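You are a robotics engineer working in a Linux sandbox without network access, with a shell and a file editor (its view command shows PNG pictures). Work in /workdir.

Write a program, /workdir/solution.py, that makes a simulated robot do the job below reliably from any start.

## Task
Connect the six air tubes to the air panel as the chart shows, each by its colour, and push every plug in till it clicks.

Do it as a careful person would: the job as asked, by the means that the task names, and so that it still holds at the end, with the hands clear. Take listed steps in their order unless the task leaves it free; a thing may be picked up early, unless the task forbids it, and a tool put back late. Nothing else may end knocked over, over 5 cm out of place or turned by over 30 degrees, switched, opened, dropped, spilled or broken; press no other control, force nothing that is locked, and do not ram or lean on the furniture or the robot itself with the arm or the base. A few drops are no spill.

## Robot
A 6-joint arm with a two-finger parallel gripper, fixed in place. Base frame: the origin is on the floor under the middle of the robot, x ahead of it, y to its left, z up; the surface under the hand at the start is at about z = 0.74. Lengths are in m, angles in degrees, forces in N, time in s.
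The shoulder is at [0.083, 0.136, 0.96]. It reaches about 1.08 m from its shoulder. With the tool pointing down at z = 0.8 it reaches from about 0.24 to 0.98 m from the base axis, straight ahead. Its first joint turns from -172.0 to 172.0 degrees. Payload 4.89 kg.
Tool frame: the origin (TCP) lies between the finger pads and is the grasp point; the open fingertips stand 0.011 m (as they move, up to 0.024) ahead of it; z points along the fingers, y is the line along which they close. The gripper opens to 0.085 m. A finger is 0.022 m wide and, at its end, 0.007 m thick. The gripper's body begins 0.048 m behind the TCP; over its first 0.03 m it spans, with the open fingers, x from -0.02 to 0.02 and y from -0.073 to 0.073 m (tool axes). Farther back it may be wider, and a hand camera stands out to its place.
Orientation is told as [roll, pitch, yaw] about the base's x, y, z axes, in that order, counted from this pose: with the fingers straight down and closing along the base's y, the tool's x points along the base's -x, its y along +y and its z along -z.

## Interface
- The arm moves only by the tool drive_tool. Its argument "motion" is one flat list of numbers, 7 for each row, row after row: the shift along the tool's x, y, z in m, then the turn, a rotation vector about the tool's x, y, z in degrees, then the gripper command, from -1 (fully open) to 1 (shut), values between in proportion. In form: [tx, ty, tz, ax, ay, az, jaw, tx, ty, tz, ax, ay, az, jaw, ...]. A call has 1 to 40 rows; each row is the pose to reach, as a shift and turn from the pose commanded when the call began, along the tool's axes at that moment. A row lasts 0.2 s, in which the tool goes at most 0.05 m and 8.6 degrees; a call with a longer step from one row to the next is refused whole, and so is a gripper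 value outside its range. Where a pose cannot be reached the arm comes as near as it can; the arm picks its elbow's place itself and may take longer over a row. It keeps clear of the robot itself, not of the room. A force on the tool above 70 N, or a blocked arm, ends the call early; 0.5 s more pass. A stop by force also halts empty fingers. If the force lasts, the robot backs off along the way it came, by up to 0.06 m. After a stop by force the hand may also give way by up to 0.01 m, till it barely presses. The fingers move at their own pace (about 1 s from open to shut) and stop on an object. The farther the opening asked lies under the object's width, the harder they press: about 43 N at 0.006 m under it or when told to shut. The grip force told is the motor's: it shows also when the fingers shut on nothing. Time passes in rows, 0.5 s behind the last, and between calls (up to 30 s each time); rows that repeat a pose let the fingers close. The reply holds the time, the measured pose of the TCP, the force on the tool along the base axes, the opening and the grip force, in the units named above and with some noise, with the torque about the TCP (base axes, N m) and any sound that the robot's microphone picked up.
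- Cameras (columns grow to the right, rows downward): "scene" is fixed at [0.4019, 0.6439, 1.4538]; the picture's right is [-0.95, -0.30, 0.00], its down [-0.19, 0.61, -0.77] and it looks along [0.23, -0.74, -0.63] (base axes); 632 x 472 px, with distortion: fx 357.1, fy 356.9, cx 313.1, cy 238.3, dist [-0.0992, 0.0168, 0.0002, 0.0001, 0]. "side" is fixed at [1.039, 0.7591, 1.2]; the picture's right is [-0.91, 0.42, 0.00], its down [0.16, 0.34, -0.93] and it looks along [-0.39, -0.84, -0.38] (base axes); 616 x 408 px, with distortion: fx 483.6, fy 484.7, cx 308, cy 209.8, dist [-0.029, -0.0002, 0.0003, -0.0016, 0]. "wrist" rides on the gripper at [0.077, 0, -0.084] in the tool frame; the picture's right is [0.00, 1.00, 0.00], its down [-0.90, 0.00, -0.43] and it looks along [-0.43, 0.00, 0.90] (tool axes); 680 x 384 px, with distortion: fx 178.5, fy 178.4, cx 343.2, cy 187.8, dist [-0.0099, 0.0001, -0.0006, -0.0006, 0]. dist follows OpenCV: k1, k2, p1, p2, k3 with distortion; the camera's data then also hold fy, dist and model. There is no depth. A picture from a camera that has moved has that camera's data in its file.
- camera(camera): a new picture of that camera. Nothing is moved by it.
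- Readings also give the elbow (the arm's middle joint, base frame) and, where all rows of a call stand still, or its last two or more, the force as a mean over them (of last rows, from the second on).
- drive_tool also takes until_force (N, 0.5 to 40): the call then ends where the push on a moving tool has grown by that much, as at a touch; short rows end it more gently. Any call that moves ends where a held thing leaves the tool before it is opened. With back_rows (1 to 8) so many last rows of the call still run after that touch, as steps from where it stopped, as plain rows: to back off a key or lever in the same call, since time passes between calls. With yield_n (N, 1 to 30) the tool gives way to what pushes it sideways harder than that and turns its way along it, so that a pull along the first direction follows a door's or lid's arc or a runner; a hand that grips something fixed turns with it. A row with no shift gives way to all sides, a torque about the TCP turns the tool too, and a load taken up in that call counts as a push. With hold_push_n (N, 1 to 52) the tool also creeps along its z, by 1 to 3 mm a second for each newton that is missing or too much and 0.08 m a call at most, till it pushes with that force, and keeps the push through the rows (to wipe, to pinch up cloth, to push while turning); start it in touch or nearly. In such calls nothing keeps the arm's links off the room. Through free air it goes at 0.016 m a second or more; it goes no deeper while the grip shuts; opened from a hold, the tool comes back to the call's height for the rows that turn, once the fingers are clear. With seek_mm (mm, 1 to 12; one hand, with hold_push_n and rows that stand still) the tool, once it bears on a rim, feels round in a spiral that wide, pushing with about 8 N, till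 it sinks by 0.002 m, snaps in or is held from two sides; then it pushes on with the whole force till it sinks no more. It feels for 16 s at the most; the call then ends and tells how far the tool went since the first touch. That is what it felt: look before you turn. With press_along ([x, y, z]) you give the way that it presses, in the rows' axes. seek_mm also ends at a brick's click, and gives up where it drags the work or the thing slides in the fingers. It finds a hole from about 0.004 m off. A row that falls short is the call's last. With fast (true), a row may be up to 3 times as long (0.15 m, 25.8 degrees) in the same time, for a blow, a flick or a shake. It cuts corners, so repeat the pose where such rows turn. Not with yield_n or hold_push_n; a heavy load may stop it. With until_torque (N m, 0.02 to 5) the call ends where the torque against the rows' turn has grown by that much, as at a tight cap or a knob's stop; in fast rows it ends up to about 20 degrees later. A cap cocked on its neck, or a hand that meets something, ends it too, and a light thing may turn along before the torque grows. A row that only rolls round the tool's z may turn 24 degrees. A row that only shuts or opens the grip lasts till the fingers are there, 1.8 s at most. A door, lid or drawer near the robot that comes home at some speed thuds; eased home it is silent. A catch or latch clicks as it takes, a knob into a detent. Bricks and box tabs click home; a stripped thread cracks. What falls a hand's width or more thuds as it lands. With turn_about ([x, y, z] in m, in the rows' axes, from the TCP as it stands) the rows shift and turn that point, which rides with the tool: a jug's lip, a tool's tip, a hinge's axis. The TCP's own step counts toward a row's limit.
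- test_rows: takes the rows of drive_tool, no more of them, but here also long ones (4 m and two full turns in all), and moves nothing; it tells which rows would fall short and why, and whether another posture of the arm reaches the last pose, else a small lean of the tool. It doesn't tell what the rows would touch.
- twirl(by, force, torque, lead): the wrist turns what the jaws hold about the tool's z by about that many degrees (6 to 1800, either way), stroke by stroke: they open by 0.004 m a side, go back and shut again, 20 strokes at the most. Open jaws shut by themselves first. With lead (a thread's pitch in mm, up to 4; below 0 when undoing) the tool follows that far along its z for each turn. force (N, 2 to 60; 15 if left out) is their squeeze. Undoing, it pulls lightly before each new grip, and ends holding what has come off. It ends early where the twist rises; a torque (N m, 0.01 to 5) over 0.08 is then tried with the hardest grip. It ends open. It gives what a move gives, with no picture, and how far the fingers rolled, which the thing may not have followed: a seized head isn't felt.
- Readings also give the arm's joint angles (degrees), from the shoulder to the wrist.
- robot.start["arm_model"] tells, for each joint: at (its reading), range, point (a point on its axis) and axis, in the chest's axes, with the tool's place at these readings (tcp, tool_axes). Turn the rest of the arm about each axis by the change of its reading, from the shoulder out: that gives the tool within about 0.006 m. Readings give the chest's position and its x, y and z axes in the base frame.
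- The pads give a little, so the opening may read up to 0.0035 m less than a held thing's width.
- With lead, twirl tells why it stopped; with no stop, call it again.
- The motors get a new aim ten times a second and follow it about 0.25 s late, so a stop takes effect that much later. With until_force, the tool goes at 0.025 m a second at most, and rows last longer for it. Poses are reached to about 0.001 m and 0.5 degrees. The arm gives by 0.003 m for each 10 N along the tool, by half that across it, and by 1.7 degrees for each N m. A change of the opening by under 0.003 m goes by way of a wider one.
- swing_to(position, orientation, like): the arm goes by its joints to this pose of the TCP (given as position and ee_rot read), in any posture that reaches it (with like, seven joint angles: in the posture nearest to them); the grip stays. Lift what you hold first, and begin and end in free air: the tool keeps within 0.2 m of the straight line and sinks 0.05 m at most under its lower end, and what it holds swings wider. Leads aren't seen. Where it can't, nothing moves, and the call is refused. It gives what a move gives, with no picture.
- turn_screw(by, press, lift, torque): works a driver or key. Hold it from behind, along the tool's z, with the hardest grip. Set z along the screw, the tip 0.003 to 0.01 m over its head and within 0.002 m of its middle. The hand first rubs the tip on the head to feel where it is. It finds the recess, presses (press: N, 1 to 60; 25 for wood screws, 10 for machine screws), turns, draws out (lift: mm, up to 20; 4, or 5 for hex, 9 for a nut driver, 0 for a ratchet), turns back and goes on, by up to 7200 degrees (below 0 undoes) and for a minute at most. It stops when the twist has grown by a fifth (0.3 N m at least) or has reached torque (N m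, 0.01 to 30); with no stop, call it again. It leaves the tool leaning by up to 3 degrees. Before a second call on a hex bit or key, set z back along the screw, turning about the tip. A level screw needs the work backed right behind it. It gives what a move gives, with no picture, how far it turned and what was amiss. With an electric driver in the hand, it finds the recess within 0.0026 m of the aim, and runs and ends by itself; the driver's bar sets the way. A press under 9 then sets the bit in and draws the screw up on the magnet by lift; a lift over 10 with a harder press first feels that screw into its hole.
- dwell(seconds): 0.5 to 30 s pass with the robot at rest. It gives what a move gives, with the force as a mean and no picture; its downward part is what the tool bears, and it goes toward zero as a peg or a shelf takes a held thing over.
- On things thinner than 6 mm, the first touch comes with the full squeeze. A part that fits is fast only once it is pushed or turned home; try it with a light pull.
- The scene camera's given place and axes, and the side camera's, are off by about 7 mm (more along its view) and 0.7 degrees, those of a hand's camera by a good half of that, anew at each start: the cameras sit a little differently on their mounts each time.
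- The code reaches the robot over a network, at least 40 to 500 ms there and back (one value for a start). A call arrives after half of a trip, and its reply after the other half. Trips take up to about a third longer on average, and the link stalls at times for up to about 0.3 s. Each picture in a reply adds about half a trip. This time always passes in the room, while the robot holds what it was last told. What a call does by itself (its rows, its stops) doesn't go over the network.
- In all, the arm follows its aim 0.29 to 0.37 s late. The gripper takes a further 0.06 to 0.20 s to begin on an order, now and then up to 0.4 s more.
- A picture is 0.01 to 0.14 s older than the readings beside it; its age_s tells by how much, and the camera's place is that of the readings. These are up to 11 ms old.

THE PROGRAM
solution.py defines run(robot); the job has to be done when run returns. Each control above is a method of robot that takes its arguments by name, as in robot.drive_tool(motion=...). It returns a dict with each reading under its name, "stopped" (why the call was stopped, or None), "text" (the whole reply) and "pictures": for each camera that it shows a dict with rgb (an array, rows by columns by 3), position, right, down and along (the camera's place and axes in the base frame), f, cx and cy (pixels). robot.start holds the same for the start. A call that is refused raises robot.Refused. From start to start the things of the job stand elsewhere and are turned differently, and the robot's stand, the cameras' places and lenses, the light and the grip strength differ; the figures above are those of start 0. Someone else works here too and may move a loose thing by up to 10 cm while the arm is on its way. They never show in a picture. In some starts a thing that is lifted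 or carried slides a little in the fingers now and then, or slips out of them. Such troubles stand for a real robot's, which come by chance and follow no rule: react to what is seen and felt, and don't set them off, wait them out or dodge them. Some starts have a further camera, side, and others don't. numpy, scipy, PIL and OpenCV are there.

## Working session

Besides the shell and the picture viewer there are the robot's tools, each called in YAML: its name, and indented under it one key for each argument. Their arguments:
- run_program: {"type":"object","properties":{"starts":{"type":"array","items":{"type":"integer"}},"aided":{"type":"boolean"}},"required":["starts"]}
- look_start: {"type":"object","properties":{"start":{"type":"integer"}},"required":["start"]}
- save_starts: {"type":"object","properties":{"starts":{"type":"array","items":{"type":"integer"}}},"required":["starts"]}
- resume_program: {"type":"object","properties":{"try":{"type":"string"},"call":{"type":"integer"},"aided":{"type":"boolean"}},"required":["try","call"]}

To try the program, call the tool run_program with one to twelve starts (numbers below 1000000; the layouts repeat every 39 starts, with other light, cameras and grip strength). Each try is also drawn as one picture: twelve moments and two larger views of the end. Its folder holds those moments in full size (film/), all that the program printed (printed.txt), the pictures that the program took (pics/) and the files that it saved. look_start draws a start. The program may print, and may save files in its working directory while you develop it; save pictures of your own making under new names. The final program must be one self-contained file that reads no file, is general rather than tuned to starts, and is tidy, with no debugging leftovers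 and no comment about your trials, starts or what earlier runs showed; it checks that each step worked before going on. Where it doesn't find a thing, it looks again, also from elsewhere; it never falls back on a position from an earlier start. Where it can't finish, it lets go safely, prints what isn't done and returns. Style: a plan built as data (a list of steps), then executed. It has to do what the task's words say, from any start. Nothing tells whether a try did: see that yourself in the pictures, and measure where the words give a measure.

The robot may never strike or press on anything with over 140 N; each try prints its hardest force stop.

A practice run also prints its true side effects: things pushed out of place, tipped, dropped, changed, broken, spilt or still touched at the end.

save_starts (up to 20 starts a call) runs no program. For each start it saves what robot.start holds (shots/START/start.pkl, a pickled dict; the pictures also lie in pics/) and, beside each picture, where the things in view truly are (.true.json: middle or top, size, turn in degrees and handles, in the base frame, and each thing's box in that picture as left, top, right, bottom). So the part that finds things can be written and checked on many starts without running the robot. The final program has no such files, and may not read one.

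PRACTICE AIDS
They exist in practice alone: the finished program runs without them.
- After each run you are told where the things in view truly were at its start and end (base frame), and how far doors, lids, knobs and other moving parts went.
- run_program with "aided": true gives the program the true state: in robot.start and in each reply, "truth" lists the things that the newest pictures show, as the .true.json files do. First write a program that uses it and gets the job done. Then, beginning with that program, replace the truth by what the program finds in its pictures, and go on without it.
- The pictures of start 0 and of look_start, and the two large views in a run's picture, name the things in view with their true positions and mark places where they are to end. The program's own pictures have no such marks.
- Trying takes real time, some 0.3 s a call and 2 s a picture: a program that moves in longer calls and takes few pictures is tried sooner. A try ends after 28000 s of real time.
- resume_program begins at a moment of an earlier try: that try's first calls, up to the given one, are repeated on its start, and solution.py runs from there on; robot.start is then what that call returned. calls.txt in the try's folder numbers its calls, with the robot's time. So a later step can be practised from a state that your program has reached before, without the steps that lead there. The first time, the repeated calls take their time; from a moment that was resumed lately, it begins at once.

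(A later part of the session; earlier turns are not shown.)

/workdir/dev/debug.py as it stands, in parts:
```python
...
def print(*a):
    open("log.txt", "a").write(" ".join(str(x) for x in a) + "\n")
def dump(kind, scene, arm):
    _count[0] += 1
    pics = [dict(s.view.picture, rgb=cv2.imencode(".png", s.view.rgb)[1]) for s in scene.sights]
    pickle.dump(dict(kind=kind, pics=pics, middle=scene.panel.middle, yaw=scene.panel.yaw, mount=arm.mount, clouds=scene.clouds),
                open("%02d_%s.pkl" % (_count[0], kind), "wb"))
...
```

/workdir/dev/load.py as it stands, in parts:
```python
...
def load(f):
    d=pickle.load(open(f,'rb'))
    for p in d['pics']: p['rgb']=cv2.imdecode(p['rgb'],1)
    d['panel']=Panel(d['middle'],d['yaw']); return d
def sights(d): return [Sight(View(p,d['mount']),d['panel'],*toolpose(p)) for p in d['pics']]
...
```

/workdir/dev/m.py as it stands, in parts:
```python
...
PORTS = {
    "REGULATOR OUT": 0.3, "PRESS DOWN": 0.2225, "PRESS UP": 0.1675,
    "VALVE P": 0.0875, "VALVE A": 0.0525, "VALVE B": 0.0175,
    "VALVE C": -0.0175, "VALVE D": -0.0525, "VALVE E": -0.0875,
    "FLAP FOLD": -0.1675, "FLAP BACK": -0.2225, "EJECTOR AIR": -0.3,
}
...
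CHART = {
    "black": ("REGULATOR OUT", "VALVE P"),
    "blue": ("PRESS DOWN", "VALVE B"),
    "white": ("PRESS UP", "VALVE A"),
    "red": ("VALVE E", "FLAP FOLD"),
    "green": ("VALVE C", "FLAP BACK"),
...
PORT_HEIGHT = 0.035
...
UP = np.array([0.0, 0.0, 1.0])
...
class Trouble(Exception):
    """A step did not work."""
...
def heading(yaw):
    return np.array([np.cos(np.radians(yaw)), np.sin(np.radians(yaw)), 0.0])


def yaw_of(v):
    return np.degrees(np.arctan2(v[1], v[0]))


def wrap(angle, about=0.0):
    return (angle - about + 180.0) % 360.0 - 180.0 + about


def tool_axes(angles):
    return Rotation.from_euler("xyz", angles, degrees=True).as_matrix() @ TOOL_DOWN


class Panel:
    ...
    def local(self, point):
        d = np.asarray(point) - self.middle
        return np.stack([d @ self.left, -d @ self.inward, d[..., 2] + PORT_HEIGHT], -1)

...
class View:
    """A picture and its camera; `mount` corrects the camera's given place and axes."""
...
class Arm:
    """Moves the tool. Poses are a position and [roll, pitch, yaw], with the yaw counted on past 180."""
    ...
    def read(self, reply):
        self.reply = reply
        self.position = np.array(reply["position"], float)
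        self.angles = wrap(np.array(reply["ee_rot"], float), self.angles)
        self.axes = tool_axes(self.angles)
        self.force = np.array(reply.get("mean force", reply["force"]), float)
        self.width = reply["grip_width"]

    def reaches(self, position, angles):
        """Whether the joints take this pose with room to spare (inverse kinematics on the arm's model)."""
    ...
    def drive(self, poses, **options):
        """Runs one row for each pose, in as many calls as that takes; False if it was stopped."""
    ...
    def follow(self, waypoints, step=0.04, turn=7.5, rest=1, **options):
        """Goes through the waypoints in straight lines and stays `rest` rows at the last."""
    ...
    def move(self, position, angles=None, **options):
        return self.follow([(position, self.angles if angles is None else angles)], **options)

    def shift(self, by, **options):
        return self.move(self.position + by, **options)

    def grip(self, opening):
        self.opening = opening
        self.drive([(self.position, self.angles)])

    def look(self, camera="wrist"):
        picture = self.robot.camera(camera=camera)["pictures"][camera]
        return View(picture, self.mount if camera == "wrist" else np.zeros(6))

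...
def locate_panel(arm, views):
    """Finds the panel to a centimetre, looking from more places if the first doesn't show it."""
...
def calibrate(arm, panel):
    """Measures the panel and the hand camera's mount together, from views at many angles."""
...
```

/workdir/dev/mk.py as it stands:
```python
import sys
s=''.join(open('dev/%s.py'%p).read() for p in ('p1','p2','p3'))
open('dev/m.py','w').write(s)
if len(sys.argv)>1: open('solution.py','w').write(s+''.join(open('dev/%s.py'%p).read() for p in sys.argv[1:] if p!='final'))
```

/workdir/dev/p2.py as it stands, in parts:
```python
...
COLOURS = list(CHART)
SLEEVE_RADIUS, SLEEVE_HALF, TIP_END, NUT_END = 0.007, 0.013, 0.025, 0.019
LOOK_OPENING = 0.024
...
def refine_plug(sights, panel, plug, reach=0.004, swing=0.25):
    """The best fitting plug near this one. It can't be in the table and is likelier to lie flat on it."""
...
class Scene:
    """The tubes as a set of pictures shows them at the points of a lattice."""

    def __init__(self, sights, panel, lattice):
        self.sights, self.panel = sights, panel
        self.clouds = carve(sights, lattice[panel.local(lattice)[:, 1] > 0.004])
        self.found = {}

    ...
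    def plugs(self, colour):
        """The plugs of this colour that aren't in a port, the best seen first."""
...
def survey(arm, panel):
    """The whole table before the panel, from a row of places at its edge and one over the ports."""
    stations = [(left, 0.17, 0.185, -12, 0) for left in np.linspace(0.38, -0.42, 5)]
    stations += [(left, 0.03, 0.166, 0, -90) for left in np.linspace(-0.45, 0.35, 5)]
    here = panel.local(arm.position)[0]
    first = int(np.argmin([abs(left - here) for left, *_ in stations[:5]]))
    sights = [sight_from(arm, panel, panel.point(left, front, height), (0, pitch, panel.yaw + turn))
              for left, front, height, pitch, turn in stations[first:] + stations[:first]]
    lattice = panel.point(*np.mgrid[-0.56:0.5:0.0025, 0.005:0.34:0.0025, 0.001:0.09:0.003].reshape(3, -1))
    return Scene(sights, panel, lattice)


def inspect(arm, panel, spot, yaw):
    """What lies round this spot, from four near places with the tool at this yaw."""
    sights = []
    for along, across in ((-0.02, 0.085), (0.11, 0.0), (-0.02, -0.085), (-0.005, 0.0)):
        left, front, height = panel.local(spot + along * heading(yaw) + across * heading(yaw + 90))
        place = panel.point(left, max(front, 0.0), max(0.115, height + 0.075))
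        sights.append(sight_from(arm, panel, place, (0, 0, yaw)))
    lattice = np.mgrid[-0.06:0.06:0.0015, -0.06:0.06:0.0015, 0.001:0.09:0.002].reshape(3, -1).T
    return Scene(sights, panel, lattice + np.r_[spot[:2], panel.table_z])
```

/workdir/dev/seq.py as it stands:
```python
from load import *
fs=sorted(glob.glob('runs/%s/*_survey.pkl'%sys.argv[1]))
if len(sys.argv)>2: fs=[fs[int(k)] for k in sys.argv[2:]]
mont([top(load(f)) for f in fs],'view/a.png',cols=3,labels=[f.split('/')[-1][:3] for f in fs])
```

```bash
cd /workdir
cat > dev/p3.py <<'E'


# ---------------------------------------------------------------- handling the plugs

FINGER_END = 0.0236
HOLD = np.array([-0.005, 0.0, 0.0175])
SEATED = 0.0135
CARRY_HEIGHT = 0.075
LANE = 0.13

Step = namedtuple("Step", "colour port")
Grasp = namedtuple("Grasp", "cost position angles opening hold lean")


def tube_length(colour):
    left, right = CHART[colour]
    return PORTS[left] - PORTS[right] + 0.24


def relative_yaw(panel, axis):
    return wrap(yaw_of(axis) - panel.yaw, 20)


def hand_points(opening):
    """Points on the outside of the gripper and its camera, in tool axes."""
    half = opening / 2
    sections = [(0.024, 0.011, half + 0.007), (-0.012, 0.012, half + 0.018), (-0.03, 0.018, half + 0.036),
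                (-0.05, 0.02, 0.065), (-0.08, 0.04, 0.068), (-0.14, 0.05, 0.05), (-0.2, 0.06, 0.06)]
    points = [(i * x, j * y, z) for z, x, y in sections for i in (-1, 0, 1) for j in (-1, 0, 1)]
    return np.array(points + [(x, y, z) for x in (0.05, 0.105) for y in (-0.045, 0.045) for z in (-0.06, -0.11)])


def clear_of_panel(panel, position, angles, opening):
    left, front, height = panel.local(position + hand_points(opening) @ tool_axes(angles).T).T
    base = (abs(left) < 0.365) & (front < 0.006) & (height < 0.012)
    blocks = (abs(left) < 0.345) & (front < 0.004) & (height < 0.062)
    knobs = (abs(abs(left) - 0.3) < 0.035) & (front < -0.015) & (height < 0.088)
    chart = (abs(left) < 0.33) & (front < -0.085) & (height < 0.3)
    return not (base | blocks | knobs | chart).any()


def plan_grasp(arm, scene, plug):
    """The best way to take this plug by its sleeve, or None."""
    panel = scene.panel
    pitch, centre = -np.degrees(np.arcsin(plug.axis[2])), plug.centre.copy()
    if centre[2] - panel.table_z < SLEEVE_RADIUS + 0.0015 and abs(pitch) < 8:
        centre[2], pitch = panel.table_z + SLEEVE_RADIUS, 0.0
    others = scene.others(plug.colour)
    others = others[np.linalg.norm(others - centre, axis=1) < 0.08]
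    grasps = []
    for roll, lean in ((0, 0), (10, 0), (-10, 0), (0, -12), (0, 12), (10, -12), (-10, -12), (0, -22), (18, 0), (-18, 0), (12, -22), (-12, -22)):
        angles = np.array([roll, pitch + lean, panel.yaw + relative_yaw(panel, plug.axis)])
        axes = tool_axes(angles)
        for opening, slide in ((0.022, 0), (0.0185, 0), (0.0185, 0.004), (0.0185, -0.004)):
            hold = HOLD + (slide, 0, 0)
            lowest = (centre + (hand_points(opening)[:9] - hold) @ axes.T)[:, 2].min()
            hold[2] += max(0, panel.table_z + 0.0005 - lowest)
            position = centre - axes @ hold
            x, y, z = ((others - position) @ axes).T
            hit = (abs(x) < 0.012) & (abs(y) < opening / 2 + 0.007 + 0.4 * np.maximum(-z, 0)) & (z < FINGER_END - 0.002)
            cost = np.sum(np.minimum(FINGER_END - z[hit], 0.012)) * scene.voxel * 2e9
            cost += 0.04 * (abs(roll) + abs(lean)) + 200 * (hold[2] - HOLD[2]) + 0.15 * (opening < 0.02) + 30 * abs(slide)
            grasps.append(Grasp(cost, position, angles, opening, hold, lean))
    for grasp in sorted(grasps, key=lambda grasp: grasp.cost):
        if clear_of_panel(panel, grasp.position, grasp.angles, grasp.opening) and arm.reaches(grasp.position, grasp.angles):
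            return grasp
    return None


def pick(arm, panel, grasp):
    position, angles, axes = grasp.position, grasp.angles, tool_axes(grasp.angles)
    arm.opening = grasp.opening
    arm.follow([(position + 0.06 * UP, angles), (position - 0.02 * axes[:, 2], angles)], step=0.02, rest=2)
    arm.move(position - 0.017 * axes[:, 2], angles, rest=2)
    width = arm.width
    arm.move(position, angles, step=0.0015, until_force=8, rest=2)
    short = (position - arm.position) @ arm.axes
    print("   down short by", 1000 * short, arm.force, "open", width, bool(arm.reply["stopped"]))
    arm.grip(0.0)
    print("   width", arm.width)
    if not 0.011 < arm.width < 0.0165:
        raise Trouble("no plug between the fingers")
    return grasp._replace(hold=grasp.hold + short * (1, 0, 1))


def held_pose(arm, panel, grasp, place, turn, lowest_roll=0):
    """The tool's pose with the held plug level at this place, rolled as far as the arm needs."""
    for roll in (0, 8, 16, 24, 30, -10, -20):
        angles = np.array([roll, grasp.lean, panel.yaw + turn])
        position = panel.point(*place) - tool_axes(angles) @ grasp.hold
        if arm.reaches(position, angles):
            return position, angles
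    return None


def near_pose(arm, panel, grasp, place, turn):
    point = panel.point(*place)
    for _ in range(20):
        pose = held_pose(arm, panel, grasp, panel.local(point), turn)
        if pose:
            return pose
        point -= 0.015 * heading(yaw_of(point))
    raise Trouble("out of reach")


def lay_in(arm, panel, grasp, step):
    """Lifts the whole tube out from among the others and lays it on top, with its tail beside the other port."""
    length, port = tube_length(step.colour), PORTS[step.port]
    side = 1 if step.port == CHART[step.colour][0] else -1
    tail = port - side * (length - 0.11)
    left, front, height = panel.local(arm.position + arm.axes @ grasp.hold)
    turn = arm.angles[2] - panel.yaw
    top = length + 0.03
    back = 0.1 * heading(turn)
    rise = [near_pose(arm, panel, grasp, (left, front, height + 0.08), turn),
            near_pose(arm, panel, grasp, (left - back[1], 0.5 * (front + LANE), top), turn)]
    ok = arm.follow(rise, step=0.02, until_force=6, rest=2)
    print("   risen", ok, arm.force, arm.width, arm.reply.get("heard"))
    arm.look("scene"); arm.look()
    ok = arm.follow([near_pose(arm, panel, grasp, (tail + side * 0.11, LANE, top), 90 * side)], step=0.02, turn=5, rest=4)
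    arm.look("scene"); arm.look()
    path = [((tail + side * 0.14, LANE, 0.85 * length), 90 * side),
            ((port - side * 0.07, LANE, 0.62 * length), 90 * side),
            ((port, LANE - 0.02, 0.33 * length), 70 * side),
            ((port, 0.055, CARRY_HEIGHT), 0)]
    ok = arm.follow([near_pose(arm, panel, grasp, *point) for point in path], step=0.015, turn=5)
    print("   laid", ok, arm.force, arm.width, arm.reply.get("heard"))


def carry(arm, panel, grasp, step):
    left, front, height = panel.local(arm.position + arm.axes @ grasp.hold)
    path = [((left, front, max(CARRY_HEIGHT, height + 0.02)), arm.angles[2] - panel.yaw), ((PORTS[step.port], 0.055, CARRY_HEIGHT), 0)]
    ok = arm.follow([near_pose(arm, panel, grasp, *point) for point in path], step=0.015, turn=5)
    print("   carried", ok, arm.force, arm.width, arm.reply.get("heard"))


def insert(arm, panel, grasp, step):
    port = PORTS[step.port]
    _, angles = near_pose(arm, panel, grasp, (port, SEATED - 0.004, PORT_HEIGHT), 0)
    for attempt, height in enumerate((0, 0.004, -0.004)):
        position = panel.point(port, TIP_END + 0.009, PORT_HEIGHT + height) - tool_axes(angles) @ grasp.hold
        arm.move(position, angles, step=0.01, rest=2)
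        arm.move(position, angles, rest=2)
        if attempt == 0:
            arm.look()
        if arm.width < 0.011:
            raise Trouble("the plug slipped out")
        t = arm.reply["time"]
        arm.drive([(arm.position, arm.angles)] * 3, hold_push_n=18, seek_mm=6, press_along=[float(v) for v in panel.inward @ arm.axes])
        heard = arm.reply.get("heard") or ""
        print("   seek %.1f s" % (arm.reply["time"] - t), (panel.local(arm.position + arm.axes @ grasp.hold) - (port, 0, PORT_HEIGHT)) * 1000,
              arm.force @ np.array([panel.left, -panel.inward, UP]).T, heard, arm.reply["stopped"], "roll", angles[0])
        if "snap" in heard:
            arm.shift(0.00015 * arm.force, rest=2)
            print("   eased", arm.force @ np.array([panel.left, -panel.inward, UP]).T, arm.reply.get("heard"))
            return True
        arm.shift(-0.02 * panel.inward, step=0.005)
    return False


def let_go(arm, panel):
    arm.grip(LOOK_OPENING)
    arm.move(arm.position - 0.03 * arm.axes[:, 2], step=0.01, rest=0)
    arm.move(np.r_[arm.position[:2], panel.table_z + 0.17] - 0.05 * heading(yaw_of(arm.position)), rest=0)


def options(arm, scene, plan):
    panel, result = scene.panel, []
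    begun = [colour for colour in COLOURS if sum(step.colour == colour for step in plan) == 1]
    for colour in COLOURS:
        steps = [step for step in plan if step.colour == colour]
        for plug in scene.plugs(colour)[:len(steps)] if steps else []:
            grasp = plan_grasp(arm, scene, plug) if plug.fit > 0.55 else None
            if not grasp:
                continue
            leftward = plug.axis @ panel.left > 0
            step = steps[0] if len(steps) == 1 else Step(colour, CHART[colour][0 if leftward or colour == "black" else 1])
            left, front, height = panel.local(plug.centre)
            cost = 10 * len(steps) + min(grasp.cost, 12) + 5 * front + 5 * max(0, 0.75 - plug.fit)
            result.append((cost, step, plug, grasp.cost))
    return sorted(result, key=lambda option: option[0])


def run(robot):
    np.set_printoptions(precision=1, suppress=True)
    arm = Arm(robot)
    panel = locate_panel(arm, [View(picture) for picture in robot.start["pictures"].values()])
    panel = calibrate(arm, panel)
    arm.grip(LOOK_OPENING)
    plan = [Step(colour, port) for colour, ports in CHART.items() for port in ports]
    failed = []
    for turn in range(14):
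        if not plan:
            break
        scene = survey(arm, panel)
        dump("survey", scene, arm)
        choices = [c for c in options(arm, scene, plan) if all(np.linalg.norm(c[2].centre - f) > 0.01 for f in failed)]
        if not choices:
            break
        cost, step, plug, clutter = choices[0]
        print(turn, step, "cost %.1f grasp %.1f fit %.2f" % (cost, clutter, plug.fit), panel.local(plug.centre) * 1000, "call", robot.calls)
        try:
            near = inspect(arm, panel, plug.centre, panel.yaw + relative_yaw(panel, plug.axis))
            dump("near", near, arm)
            plug = refine_plug(near.sights, panel, plug, 0.003, 0.15)
            print("   near fit %.2f" % plug.fit, panel.local(plug.centre) * 1000, "yaw %.0f pitch %.1f" % (relative_yaw(panel, plug.axis), -np.degrees(np.arcsin(plug.axis[2]))))
            grasp = plan_grasp(arm, near, plug)
            if plug.fit < 0.5 or not grasp:
                raise Trouble("not there")
            print("   grasp %.1f" % grasp.cost, grasp.angles[:2], grasp.opening, grasp.hold * 1000)
            grasp = pick(arm, panel, grasp)
            (lay_in if sum(s.colour == step.colour for s in plan) == 2 else carry)(arm, panel, grasp, step)
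            if insert(arm, panel, grasp, step):
                plan.remove(step)
            else:
                arm.shift(-0.08 * panel.inward, step=0.01)
                arm.shift(-0.025 * UP, until_force=4)
        except Trouble as trouble:
            print("   trouble", trouble)
            failed.append(plug.centre)
        let_go(arm, panel)
    dump("survey", survey(arm, panel), arm)
    print("left", [tuple(s) for s in plan])
E
python3 - <<'E'
s=open('dev/p2.py').read()
s=s.replace('''    def __init__(self, sights, panel, lattice):
        self.sights, self.panel = sights, panel
''','''    def __init__(self, sights, panel, lattice, voxel):
        self.sights, self.panel, self.voxel = sights, panel, voxel
''')
s=s.replace("return Scene(sights, panel, lattice)","return Scene(sights, panel, lattice, 0.0025 * 0.0025 * 0.003)")
s=s.replace("np.r_[spot[:2], panel.table_z])","np.r_[spot[:2], panel.table_z], 0.0015 * 0.0015 * 0.002)")
open('dev/p2.py','w').write(s)
E
python3 dev/mk.py debug; cat >> dev/load.py <<'E'
class FakeRobot:
    def __init__(s): s.start=pickle.load(open('/workdir/shots/0/start.pkl','rb'))
def fake_arm(start=0):
    r=FakeRobot(); r.start=pickle.load(open('/workdir/shots/%d/start.pkl'%start,'rb')); return Arm(r)
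def scene_of(d):
    sc=Scene.__new__(Scene); sc.sights=sights(d); sc.panel=d['panel']; sc.clouds=d['clouds']; sc.found={}
    sc.voxel=0.0025*0.0025*0.003 if d['kind']=='survey' else 0.0015*0.0015*0.002
    return sc
E
cat > dev/t9.py <<'E'
from load import *
import time
arm=fake_arm(1)
plan = [Step(colour, port) for colour, ports in CHART.items() for port in ports]
for f in ('runs/010_start1/01_survey.pkl','runs/010_start8/01_survey.pkl','runs/010_start10/13_survey.pkl'):
    t=time.time(); sc=scene_of(load(f))
    for c,st,p,g in options(arm,sc,plan): print('%.1f'%c,st.colour,'%.2f %.1f'%(p.fit,g),sc.panel.local(p.centre)*1000)
    print(time.time()-t,[(round(p.fit,2),sc.panel.local(p.centre)*1000) for p in sc.plugs('white')[:3]])
E
python3 dev/t9.py
```

```text
20.3 red 0.87 0.0 [267.1  68.6   5.8]
20.6 green 0.85 0.0 [286.7 116.    6. ]
20.6 black 0.75 0.0 [412.8 120.5   4.8]
20.7 blue 0.88 0.0 [-240.4  144.5    6. ]
21.0 yellow 0.86 0.0 [-248.7  202.5    6. ]
21.0 yellow 0.84 0.0 [212.5 203.2   5.7]
21.5 black 0.70 0.0 [ -4.7 247.    5.2]
21.7 white 0.70 1.1 [-205.    74.5    8.9]
23.6 red 0.85 3.5 [-35.6  28.6   6.2]
28.4 white 0.69 7.8 [134.6  59.2   7.7]
32.4 green 0.86 19.1 [-141.6   89.8    6.2]
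32.7 blue 0.86 27.4 [189.4 137.    5.7]
7.060988187789917 [(np.float64(0.7), array([-205. ,   74.5,    8.9])), (np.float64(0.69), array([134.6,  59.2,   7.7])), (np.float64(0.53), array([99.4, 57.7,  7.9]))]
20.6 blue 0.84 0.0 [-238.5  124.5    6. ]
21.0 yellow 0.84 0.0 [161.2 192.4   5.7]
21.0 green 0.86 0.6 [385.2  73.3   5.9]
21.3 black 0.73 0.0 [345.9 249.    4.2]
21.4 green 0.85 0.7 [-38.9 139.2   6.1]
21.9 blue 0.82 1.6 [187.   61.7   5.7]
22.3 black 0.73 1.2 [-89.2 206.1   6.7]
22.3 yellow 0.86 1.1 [-307.5  247.     6.1]
22.7 white 0.62 1.9 [-234.3   37.4    7.8]
23.0 red 0.82 2.7 [-72.2  59.8   7. ]
23.8 red 0.88 3.7 [230.3  23.5   7.1]
24.9 white 0.65 4.2 [103.9  43.5   8.6]
7.380122661590576 [(np.float64(0.65), array([103.9,  43.5,   8.6])), (np.float64(0.62), array([-234.3,   37.4,    7.8])), (np.float64(0.46), array([72.9, 48.5,  4.4]))]
20.8 green 0.85 0.1 [203.9 141.7   6. ]
21.3 blue 0.84 0.4 [231.6 187.1   6.4]
21.5 black 0.70 0.0 [-51.  256.1   5.8]
22.1 green 0.84 1.1 [-222.5  184.3    6.5]
22.1 black 0.79 1.2 [380.  179.7   3.9]
25.3 white 0.59 3.6 [-61.6 171.3  10.8]
26.4 red 0.79 5.5 [ 46.9 165.7   7.2]
29.0 yellow 0.57 7.1 [-175.6  183.4   11.4]
31.7 yellow 0.73 10.5 [ 61.1 235.    6.4]
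33.7 blue 0.58 14.3 [-162.3  175.6    7. ]
7.8416759967803955 [(np.float64(0.59), array([-61.6, 171.3,  10.8])), (np.float64(0.48), array([ 65.7, 174.2,  15.6])), (np.float64(0.43), array([ 14.7, 181.1,  10. ]))]
```

```bash
cd /workdir; python3 dev/mk.py debug; python3 -c "import solution; print('ok')"
```

```text
ok
```

run_program:
  starts: [1,3,8,10,0]

```text
start 1: the program ran to its end; ended at 1123 s after 578 calls; force stops 0; side effects: none; picture: runs/012_start1/film.png
truly, at the start (base frame, m): black air tube middle [0.718, 0.049, 0.749]; black plug middle [0.909, 0.159, 0.747], turned 124.0 degrees; black plug middle [0.519, -0.049, 0.747], turned -68.0 degrees; blue air tube middle [0.583, -0.138, 0.743]; blue plug middle [0.739, 0.013, 0.747], turned -45.0 degrees; blue plug middle [0.426, -0.289, 0.747], turned -47.0 degrees; white air tube middle [0.628, -0.198, 0.744]; white plug middle [0.755, -0.081, 0.747], turned 137.0 degrees; white plug middle [0.501, -0.315, 0.747], turned -55.0 degrees; red air tube middle [0.748, -0.104, 0.744]; red plug middle [0.842, 0.02, 0.747], turned 146.0 degrees; red plug middle [0.654, -0.226, 0.747], turned -39.0 degrees; green air tube middle [0.677, -0.094, 0.743]; green plug middle [0.823, 0.067, 0.747], turned -44.0 degrees; green plug middle [0.534, -0.259, 0.747], turned 140.0 degrees; yellow air tube middle [0.567, -0.109, 0.743]
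truly, at the end (base frame, m): black air tube middle [0.753, -0.004, 0.764]; black plug middle [0.905, 0.0, 0.776], turned 45.0 degrees; black plug middle [0.754, -0.15, 0.776], turned 45.0 degrees; blue air tube middle [0.579, -0.037, 0.738]; blue plug middle [0.491, 0.09, 0.612], turned -47.0 degrees; blue plug middle [0.705, -0.2, 0.776], turned -143.0 degrees; white air tube middle [0.713, -0.067, 0.767]; white plug middle [0.811, -0.094, 0.776], turned -155.0 degrees; white plug middle [0.73, -0.175, 0.776], turned -129.0 degrees; red air tube middle [0.549, -0.147, 0.758]; red plug middle [0.631, -0.274, 0.776], turned -84.0 degrees; red plug middle [0.496, -0.003, 0.738], turned 110.0 degrees; green air tube middle [0.538, -0.218, 0.767]; green plug middle [0.68, -0.224, 0.776], turned 44.0 degrees; green plug middle [0.536, -0.369, 0.776], turned -135.0 degrees; yellow air tube middle [0.486, -0.26, 0.769]
left [('blue', 'PRESS DOWN'), ('red', 'FLAP FOLD')] 1073 s

start 3: the program ran to its end; ended at 1370 s after 661 calls; force stops 1, the hardest at 70 N; side effects: none; picture: runs/012_start3/film.png
truly, at the start (base frame, m): black air tube middle [0.565, -0.438, 0.746]; black plug middle [0.77, -0.521, 0.747], turned 71.0 degrees; black plug middle [0.355, -0.369, 0.747], turned -107.0 degrees; blue air tube middle [0.47, -0.571, 0.743]; blue plug middle [0.687, -0.563, 0.747], turned -89.0 degrees; blue plug middle [0.252, -0.576, 0.747], turned -93.0 degrees; white air tube middle [0.317, -0.54, 0.744]; white plug middle [0.49, -0.546, 0.747], turned 91.0 degrees; white plug middle [0.146, -0.522, 0.747], turned -98.0 degrees; red air tube middle [0.479, -0.501, 0.744]; red plug middle [0.634, -0.499, 0.747], turned 93.0 degrees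; red plug middle [0.324, -0.502, 0.747], turned -91.0 degrees; green air tube middle [0.528, -0.456, 0.743]; green plug middle [0.745, -0.453, 0.747], turned 93.0 degrees; green plug middle [0.31, -0.458, 0.747], turned 92.0 degrees; yellow air tube middle [0.451, -0.419, 0.748]
truly, at the end (base frame, m): black air tube middle [0.639, -0.483, 0.767]; black plug middle [0.74, -0.59, 0.776], turned -1.0 degrees; black plug middle [0.527, -0.59, 0.776], turned -177.0 degrees; blue air tube middle [0.448, -0.583, 0.744]; blue plug middle [0.664, -0.568, 0.747], turned -79.0 degrees; blue plug middle [0.23, -0.582, 0.747], turned -93.0 degrees; white air tube middle [0.481, -0.42, 0.756]; white plug middle [0.463, -0.257, 0.71], turned -102.0 degrees; white plug middle [0.493, -0.59, 0.776], turned -2.0 degrees; red air tube middle [0.307, -0.508, 0.765]; red plug middle [0.353, -0.589, 0.776], turned 179.0 degrees; red plug middle [0.272, -0.59, 0.776], turned -153.0 degrees; green air tube middle [0.325, -0.485, 0.759]; green plug middle [0.422, -0.589, 0.775], turned -170.0 degrees; green plug middle [0.217, -0.59, 0.776], turned 18.0 degrees; yellow air tube middle [0.257, -0.453, 0.762]
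left [('blue', 'PRESS DOWN'), ('blue', 'VALVE B'), ('white', 'PRESS UP'), ('yellow', 'VALVE D')] 1466 s

start 8: the program did not end by itself; ended at 190 s after 86 calls; force stops 0; side effects: none; picture: runs/012_start8/film.png
truly, at the start (base frame, m): black air tube middle [0.664, 0.14, 0.745]; black plug middle [0.806, 0.31, 0.747], turned 140.0 degrees; black plug middle [0.525, -0.033, 0.748], turned -62.0 degrees; blue air tube middle [0.652, -0.065, 0.743]; blue plug middle [0.826, 0.064, 0.747], turned -53.0 degrees; blue plug middle [0.477, -0.195, 0.747], turned -53.0 degrees; white air tube middle [0.657, -0.128, 0.744]; white plug middle [0.781, -0.009, 0.747], turned 133.0 degrees; white plug middle [0.541, -0.256, 0.747], turned -41.0 degrees; red air tube middle [0.759, -0.023, 0.748]; red plug middle [0.884, 0.068, 0.747], turned 126.0 degrees; red plug middle [0.641, -0.123, 0.747], turned -50.0 degrees; green air tube middle [0.781, 0.087, 0.743]; green plug middle [0.959, 0.212, 0.747], turned -59.0 degrees; green plug middle [0.607, -0.044, 0.747], turned 131.0 degrees; yellow air tube middle [0.529, -0.009, 0.743]
truly, at the end (base frame, m): black air tube middle [0.664, 0.14, 0.745]; black plug middle [0.806, 0.31, 0.747], turned 140.0 degrees; black plug middle [0.525, -0.033, 0.748], turned -62.0 degrees; blue air tube middle [0.652, -0.065, 0.743]; blue plug middle [0.826, 0.064, 0.747], turned -53.0 degrees; blue plug middle [0.477, -0.195, 0.747], turned -53.0 degrees; white air tube middle [0.657, -0.128, 0.744]; white plug middle [0.781, -0.009, 0.747], turned 133.0 degrees; white plug middle [0.541, -0.256, 0.747], turned -41.0 degrees; red air tube middle [0.759, -0.023, 0.748]; red plug middle [0.884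, 0.068, 0.747], turned 126.0 degrees; red plug middle [0.641, -0.123, 0.747], turned -50.0 degrees; green air tube middle [0.526, -0.092, 0.753]; green plug middle [0.716, -0.119, 0.776], turned -131.0 degrees; green plug middle [0.336, -0.179, 0.747], turned 127.0 degrees; yellow air tube middle [0.529, -0.009, 0.743]

start 10: the program ran to its end; ended at 1103 s after 568 calls; force stops 0; side effects: none; picture: runs/012_start10/film.png
truly, at the start (base frame, m): black air tube middle [0.809, 0.122, 0.746]; black plug middle [0.989, 0.25, 0.747], turned -51.0 degrees; black plug middle [0.614, 0.021, 0.746], turned 123.0 degrees; blue air tube middle [0.657, -0.213, 0.746]; blue plug middle [0.839, -0.095, 0.748], turned -84.0 degrees; blue plug middle [0.499, -0.359, 0.747], turned 141.0 degrees; white air tube middle [0.776, -0.119, 0.744]; white plug middle [0.91, -0.011, 0.747], turned 130.0 degrees; white plug middle [0.642, -0.228, 0.747], turned -51.0 degrees; red air tube middle [0.893, 0.028, 0.744]; red plug middle [1.005, 0.135, 0.747], turned 137.0 degrees; red plug middle [0.773, -0.07, 0.747], turned -53.0 degrees; green air tube middle [0.756, -0.042, 0.743]; green plug middle [0.929, 0.09, 0.747], turned -55.0 degrees; green plug middle [0.589, -0.181, 0.747], turned -49.0 degrees; yellow air tube middle [0.678, -0.044, 0.743]
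truly, at the end (base frame, m): black air tube middle [0.892, 0.068, 0.773]; black plug middle [0.896, -0.08, 0.776], turned -129.0 degrees; black plug middle [1.046, 0.07, 0.776], turned 45.0 degrees; blue air tube middle [0.841, 0.015, 0.766]; blue plug middle [0.991, 0.016, 0.776], turned -135.0 degrees; blue plug middle [0.847, -0.129, 0.776], turned -137.0 degrees; white air tube middle [0.852, 0.003, 0.766]; white plug middle [0.952, -0.022, 0.776], turned -137.0 degrees; white plug middle [0.871, -0.104, 0.776], turned -125.0 degrees; red air tube middle [0.651, -0.108, 0.764]; red plug middle [0.772, -0.203, 0.776], turned -145.0 degrees; red plug middle [0.528, -0.023, 0.728], turned 141.0 degrees; green air tube middle [0.611, -0.101, 0.748]; green plug middle [0.589, 0.087, 0.664], turned -95.0 degrees; green plug middle [0.677, -0.299, 0.776], turned -145.0 degrees; yellow air tube middle [0.627, -0.19, 0.763]
left [('red', 'FLAP FOLD'), ('green', 'VALVE C')] 1143 s

start 0: the program ran to its end; ended at 1016 s after 525 calls; force stops 0; side effects: air black a on the floor; air black b on the floor; picture: runs/012_start0/film.png
truly, at the start (base frame, m): black air tube middle [0.683, 0.093, 0.743]; black plug middle [0.844, 0.246, 0.747], turned -52.0 degrees; black plug middle [0.523, -0.059, 0.747], turned 135.0 degrees; blue air tube middle [0.724, -0.091, 0.744]; blue plug middle [0.904, 0.029, 0.747], turned -53.0 degrees; blue plug middle [0.532, -0.193, 0.747], turned 121.0 degrees; white air tube middle [0.661, -0.25, 0.776]; white plug middle [0.83, -0.246, 0.805], turned 87.0 degrees; white plug middle [0.496, -0.286, 0.748], turned -76.0 degrees; red air tube middle [0.766, -0.069, 0.748]; red plug middle [0.851, 0.06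, 0.747], turned 147.0 degrees; red plug middle [0.691, -0.205, 0.747], turned -29.0 degrees; green air tube middle [0.799, 0.04, 0.743]; green plug middle [0.951, 0.195, 0.747], turned -46.0 degrees; green plug middle [0.647, -0.116, 0.747], turned -48.0 degrees; yellow air tube middle [0.639, -0.048, 0.743]
truly, at the end (base frame, m): black air tube middle [0.42, 0.054, 0.004]; black plug middle [0.33, -0.142, 0.007], turned -10.0 degrees; black plug middle [0.572, 0.207, 0.007], turned 123.0 degrees; blue air tube middle [0.775, 0.015, 0.76]; blue plug middle [0.921, 0.016, 0.776], turned 55.0 degrees; blue plug middle [0.776, -0.129, 0.776], turned -124.0 degrees; white air tube middle [0.787, 0.008, 0.77]; white plug middle [0.882, -0.022, 0.776], turned -133.0 degrees; white plug middle [0.801, -0.104, 0.776], turned -136.0 degrees; red air tube middle [0.588, -0.099, 0.763]; red plug middle [0.702, -0.203, 0.776], turned 46.0 degrees; red plug middle [0.469, -0.008, 0.728], turned -116.0 degrees; green air tube middle [0.608, -0.147, 0.766]; green plug middle [0.751, -0.154, 0.776], turned -150.0 degrees; green plug middle [0.606, -0.298, 0.776], turned -133.0 degrees; yellow air tube middle [0.558, -0.188, 0.768]
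left [('black', 'REGULATOR OUT'), ('black', 'VALVE P'), ('red', 'FLAP FOLD')] 1082 s
```

```bash
cd /workdir; tail -5 runs/012_start8/printed.txt; grep -v "width 0.01[34]\|eased\|risen True\|near fit" runs/012_start0/log.txt | cut -c1-150 | sed 's/stopped in row 3: it sank and.*//'; echo; grep -n "force\|trouble\|risen False\|laid False\|carried False\|pop\|thud" runs/012_start{1,3,10}/log.txt | cut -c1-220; python3 dev/seq.py 012_start0
```

```text
0 Step(colour='green', port='VALVE C') cost 20.6 grasp 0.0 fit 0.87 [367.  116.1   5.9] call 38
   grasp 0.4 [0. 0.] 0.0185 [-1.   0.  17.5]
   down short by [ 0.4 -1.3  0.4] [-0.   0.2  0.3] open 0.0182 False
   laid True [ 0.1  0.2 -0.1] 0.0138 None
   seek 5.4 s [-0.9 10.4  1.8] [-0.7  5.8  0.9] snap 
1 Step(colour='green', port='FLAP BACK') cost 12.6 grasp 1.3 fit 0.91 [-309.3  267.9    6.7] call 86
   grasp 1.5 [0. 0.] 0.022 [-5.   0.  17.5]
   down short by [-0.6  0.4 -0.1] [ 0.5 -0.1  0. ] open 0.0217 False
   carried True [-0.2 -0.1 -0.3] 0.0135 None
   seek 4.8 s [-1.  12.4  1.6] [-0.8  5.2  1.5] snap 
2 Step(colour='red', port='VALVE E') cost 20.4 grasp 0.0 fit 0.86 [201.5  88.7   6.3] call 127
   grasp 0.2 [0. 0.] 0.022 [-5.   0.  17.5]
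   down short by [ 0.7  0.4 -0.4] [-0.3  0.1  1.2] open 0.0217 False
   laid True [-0.2  0.4 -0.4] 0.0141 None
   seek 5.1 s [-0.9 11.1  1.5] [-0.7  4.8  1.3] snap 
3 Step(colour='white', port='VALVE A') cost 20.8 grasp 0.0 fit 0.69 [-289.1   96.1    9. ] call 174
   grasp 1.2 [10.  0.] 0.022 [-5.   0.  20.5]
   down short by [ 0.5  0.9 -0.1] [-0.2 -0.  -0.1] open 0.022 False
   laid True [-0.2  0.1  0.6] 0.0134 None
   seek 6.6 s [-0.8 17.1  3. ] [-0.9  6.9  1.7]  
   seek 9.5 s [-1.2 16.8  3.6] [0.4 8.  1. ]  
   seek 14.2 s [-0.9 16.3  2. ] [-0.1  7.7  0.5]  
4 Step(colour='yellow', port='VALVE D') cost 21.3 grasp 0.1 fit 0.89 [232.7 243.8   6.8] call 231
   grasp 0.4 [0. 0.] 0.0185 [-1.   0.  17.5]
   down short by [ 0.6 -0.6 -0.2] [-0.  -0.1  1.5] open 0.0184 False
   laid True [-0.2  0.1  0.3] 0.0141 None
   seek 4.5 s [-1.  11.4  1.5] [-0.6  5.3  1.2] snap 
5 Step(colour='yellow', port='EJECTOR AIR') cost 12.0 grasp 1.4 fit 0.85 [-435.7  125.7    7.4] call 279
   grasp 1.8 [-10.   0.] 0.0185 [-9.   0.  20.2]
   down short by [0.4 0.  0.4] [ 0.4 -1.3  4.3] open 0.018 False
   carried True [-0.3  0.6 -0.1] 0.0141 None
   seek 5.5 s [-0.7 13.   1.2] [-0.1  7.2  1.2] snap 
6 Step(colour='white', port='VALVE A') cost 21.3 grasp 0.3 fit 0.68 [-497.2  116.1    7. ] call 320
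   grasp 0.1 [0. 0.] 0.022 [-5.   0.  17.5]
   down short by [-0.2  0.9 -0.1] [0.1 0.2 0.1] open 0.0225 False
   laid True [0.3 0.  0.9] 0.0136 None
   seek 4.9 s [-0.9 13.   1.3] [-0.1  6.   1.4] snap 
7 Step(colour='white', port='PRESS UP') cost 11.8 grasp 0.1 fit 0.66 [276.2 250.3   6.7] call 367
   grasp 0.7 [0. 0.] 0.0185 [-9.   0.  17.5]
   down short by [-0.2 -1.7  0.5] [-0.1  0.2  0.3] open 0.0187 False
   carried True [-0.6  0.6  0.6] 0.0141 thud, thud
   seek 4.6 s [-0.8  9.3  1.1] [-0.4  5.1  1.3] snap 
8 Step(colour='blue', port='PRESS DOWN') cost 22.3 grasp 2.1 fit 0.85 [215.7  32.4   6.4] call 408
   grasp 1.3 [-10.   0.] 0.0185 [-1.   0.  20.2]
   down short by [ 0.5 -0.8 -0. ] [-0.1  0.  -0.1] open 0.018 False
   laid True [ 0.2  1.2 -0.6] 0.0136 None
   seek 4.6 s [-0.8 11.7  1.2] [-1.1  5.2  1.1] snap 
9 Step(colour='blue', port='VALVE B') cost 10.7 grasp 0.0 fit 0.83 [-120.4  141.3   27.3] call 456
   grasp 1.8 [-18.  -0.] 0.0185 [-1.   0.  17.5]
   down short by [-0.2  0.  -0.5] [-0.1  0.1 -0.2] open 0.0187 False
   carried True [ 0.3  0.7 -0.5] 0.0141 None
   seek 5.2 s [-0.7 15.2  2.3] [-0.7  6.   0.7]  
   seek 4.3 s [-0.9 15.   2.6] [-0.6  6.   0. ]  
   seek 14.5 s [-1.1 13.2  2.3] [-0.1  7.6  0.5] snap 
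left [('black', 'REGULATOR OUT'), ('black', 'VALVE P'), ('red', 'FLAP FOLD')]

runs/012_start1/log.txt:15:   trouble no plug between the fingers
runs/012_start1/log.txt:64:   trouble no plug between the fingers
runs/012_start3/log.txt:66:   trouble no plug between the fingers
runs/012_start3/log.txt:91:   trouble the plug slipped out
runs/012_start3/log.txt:106:   trouble no plug between the fingers
```

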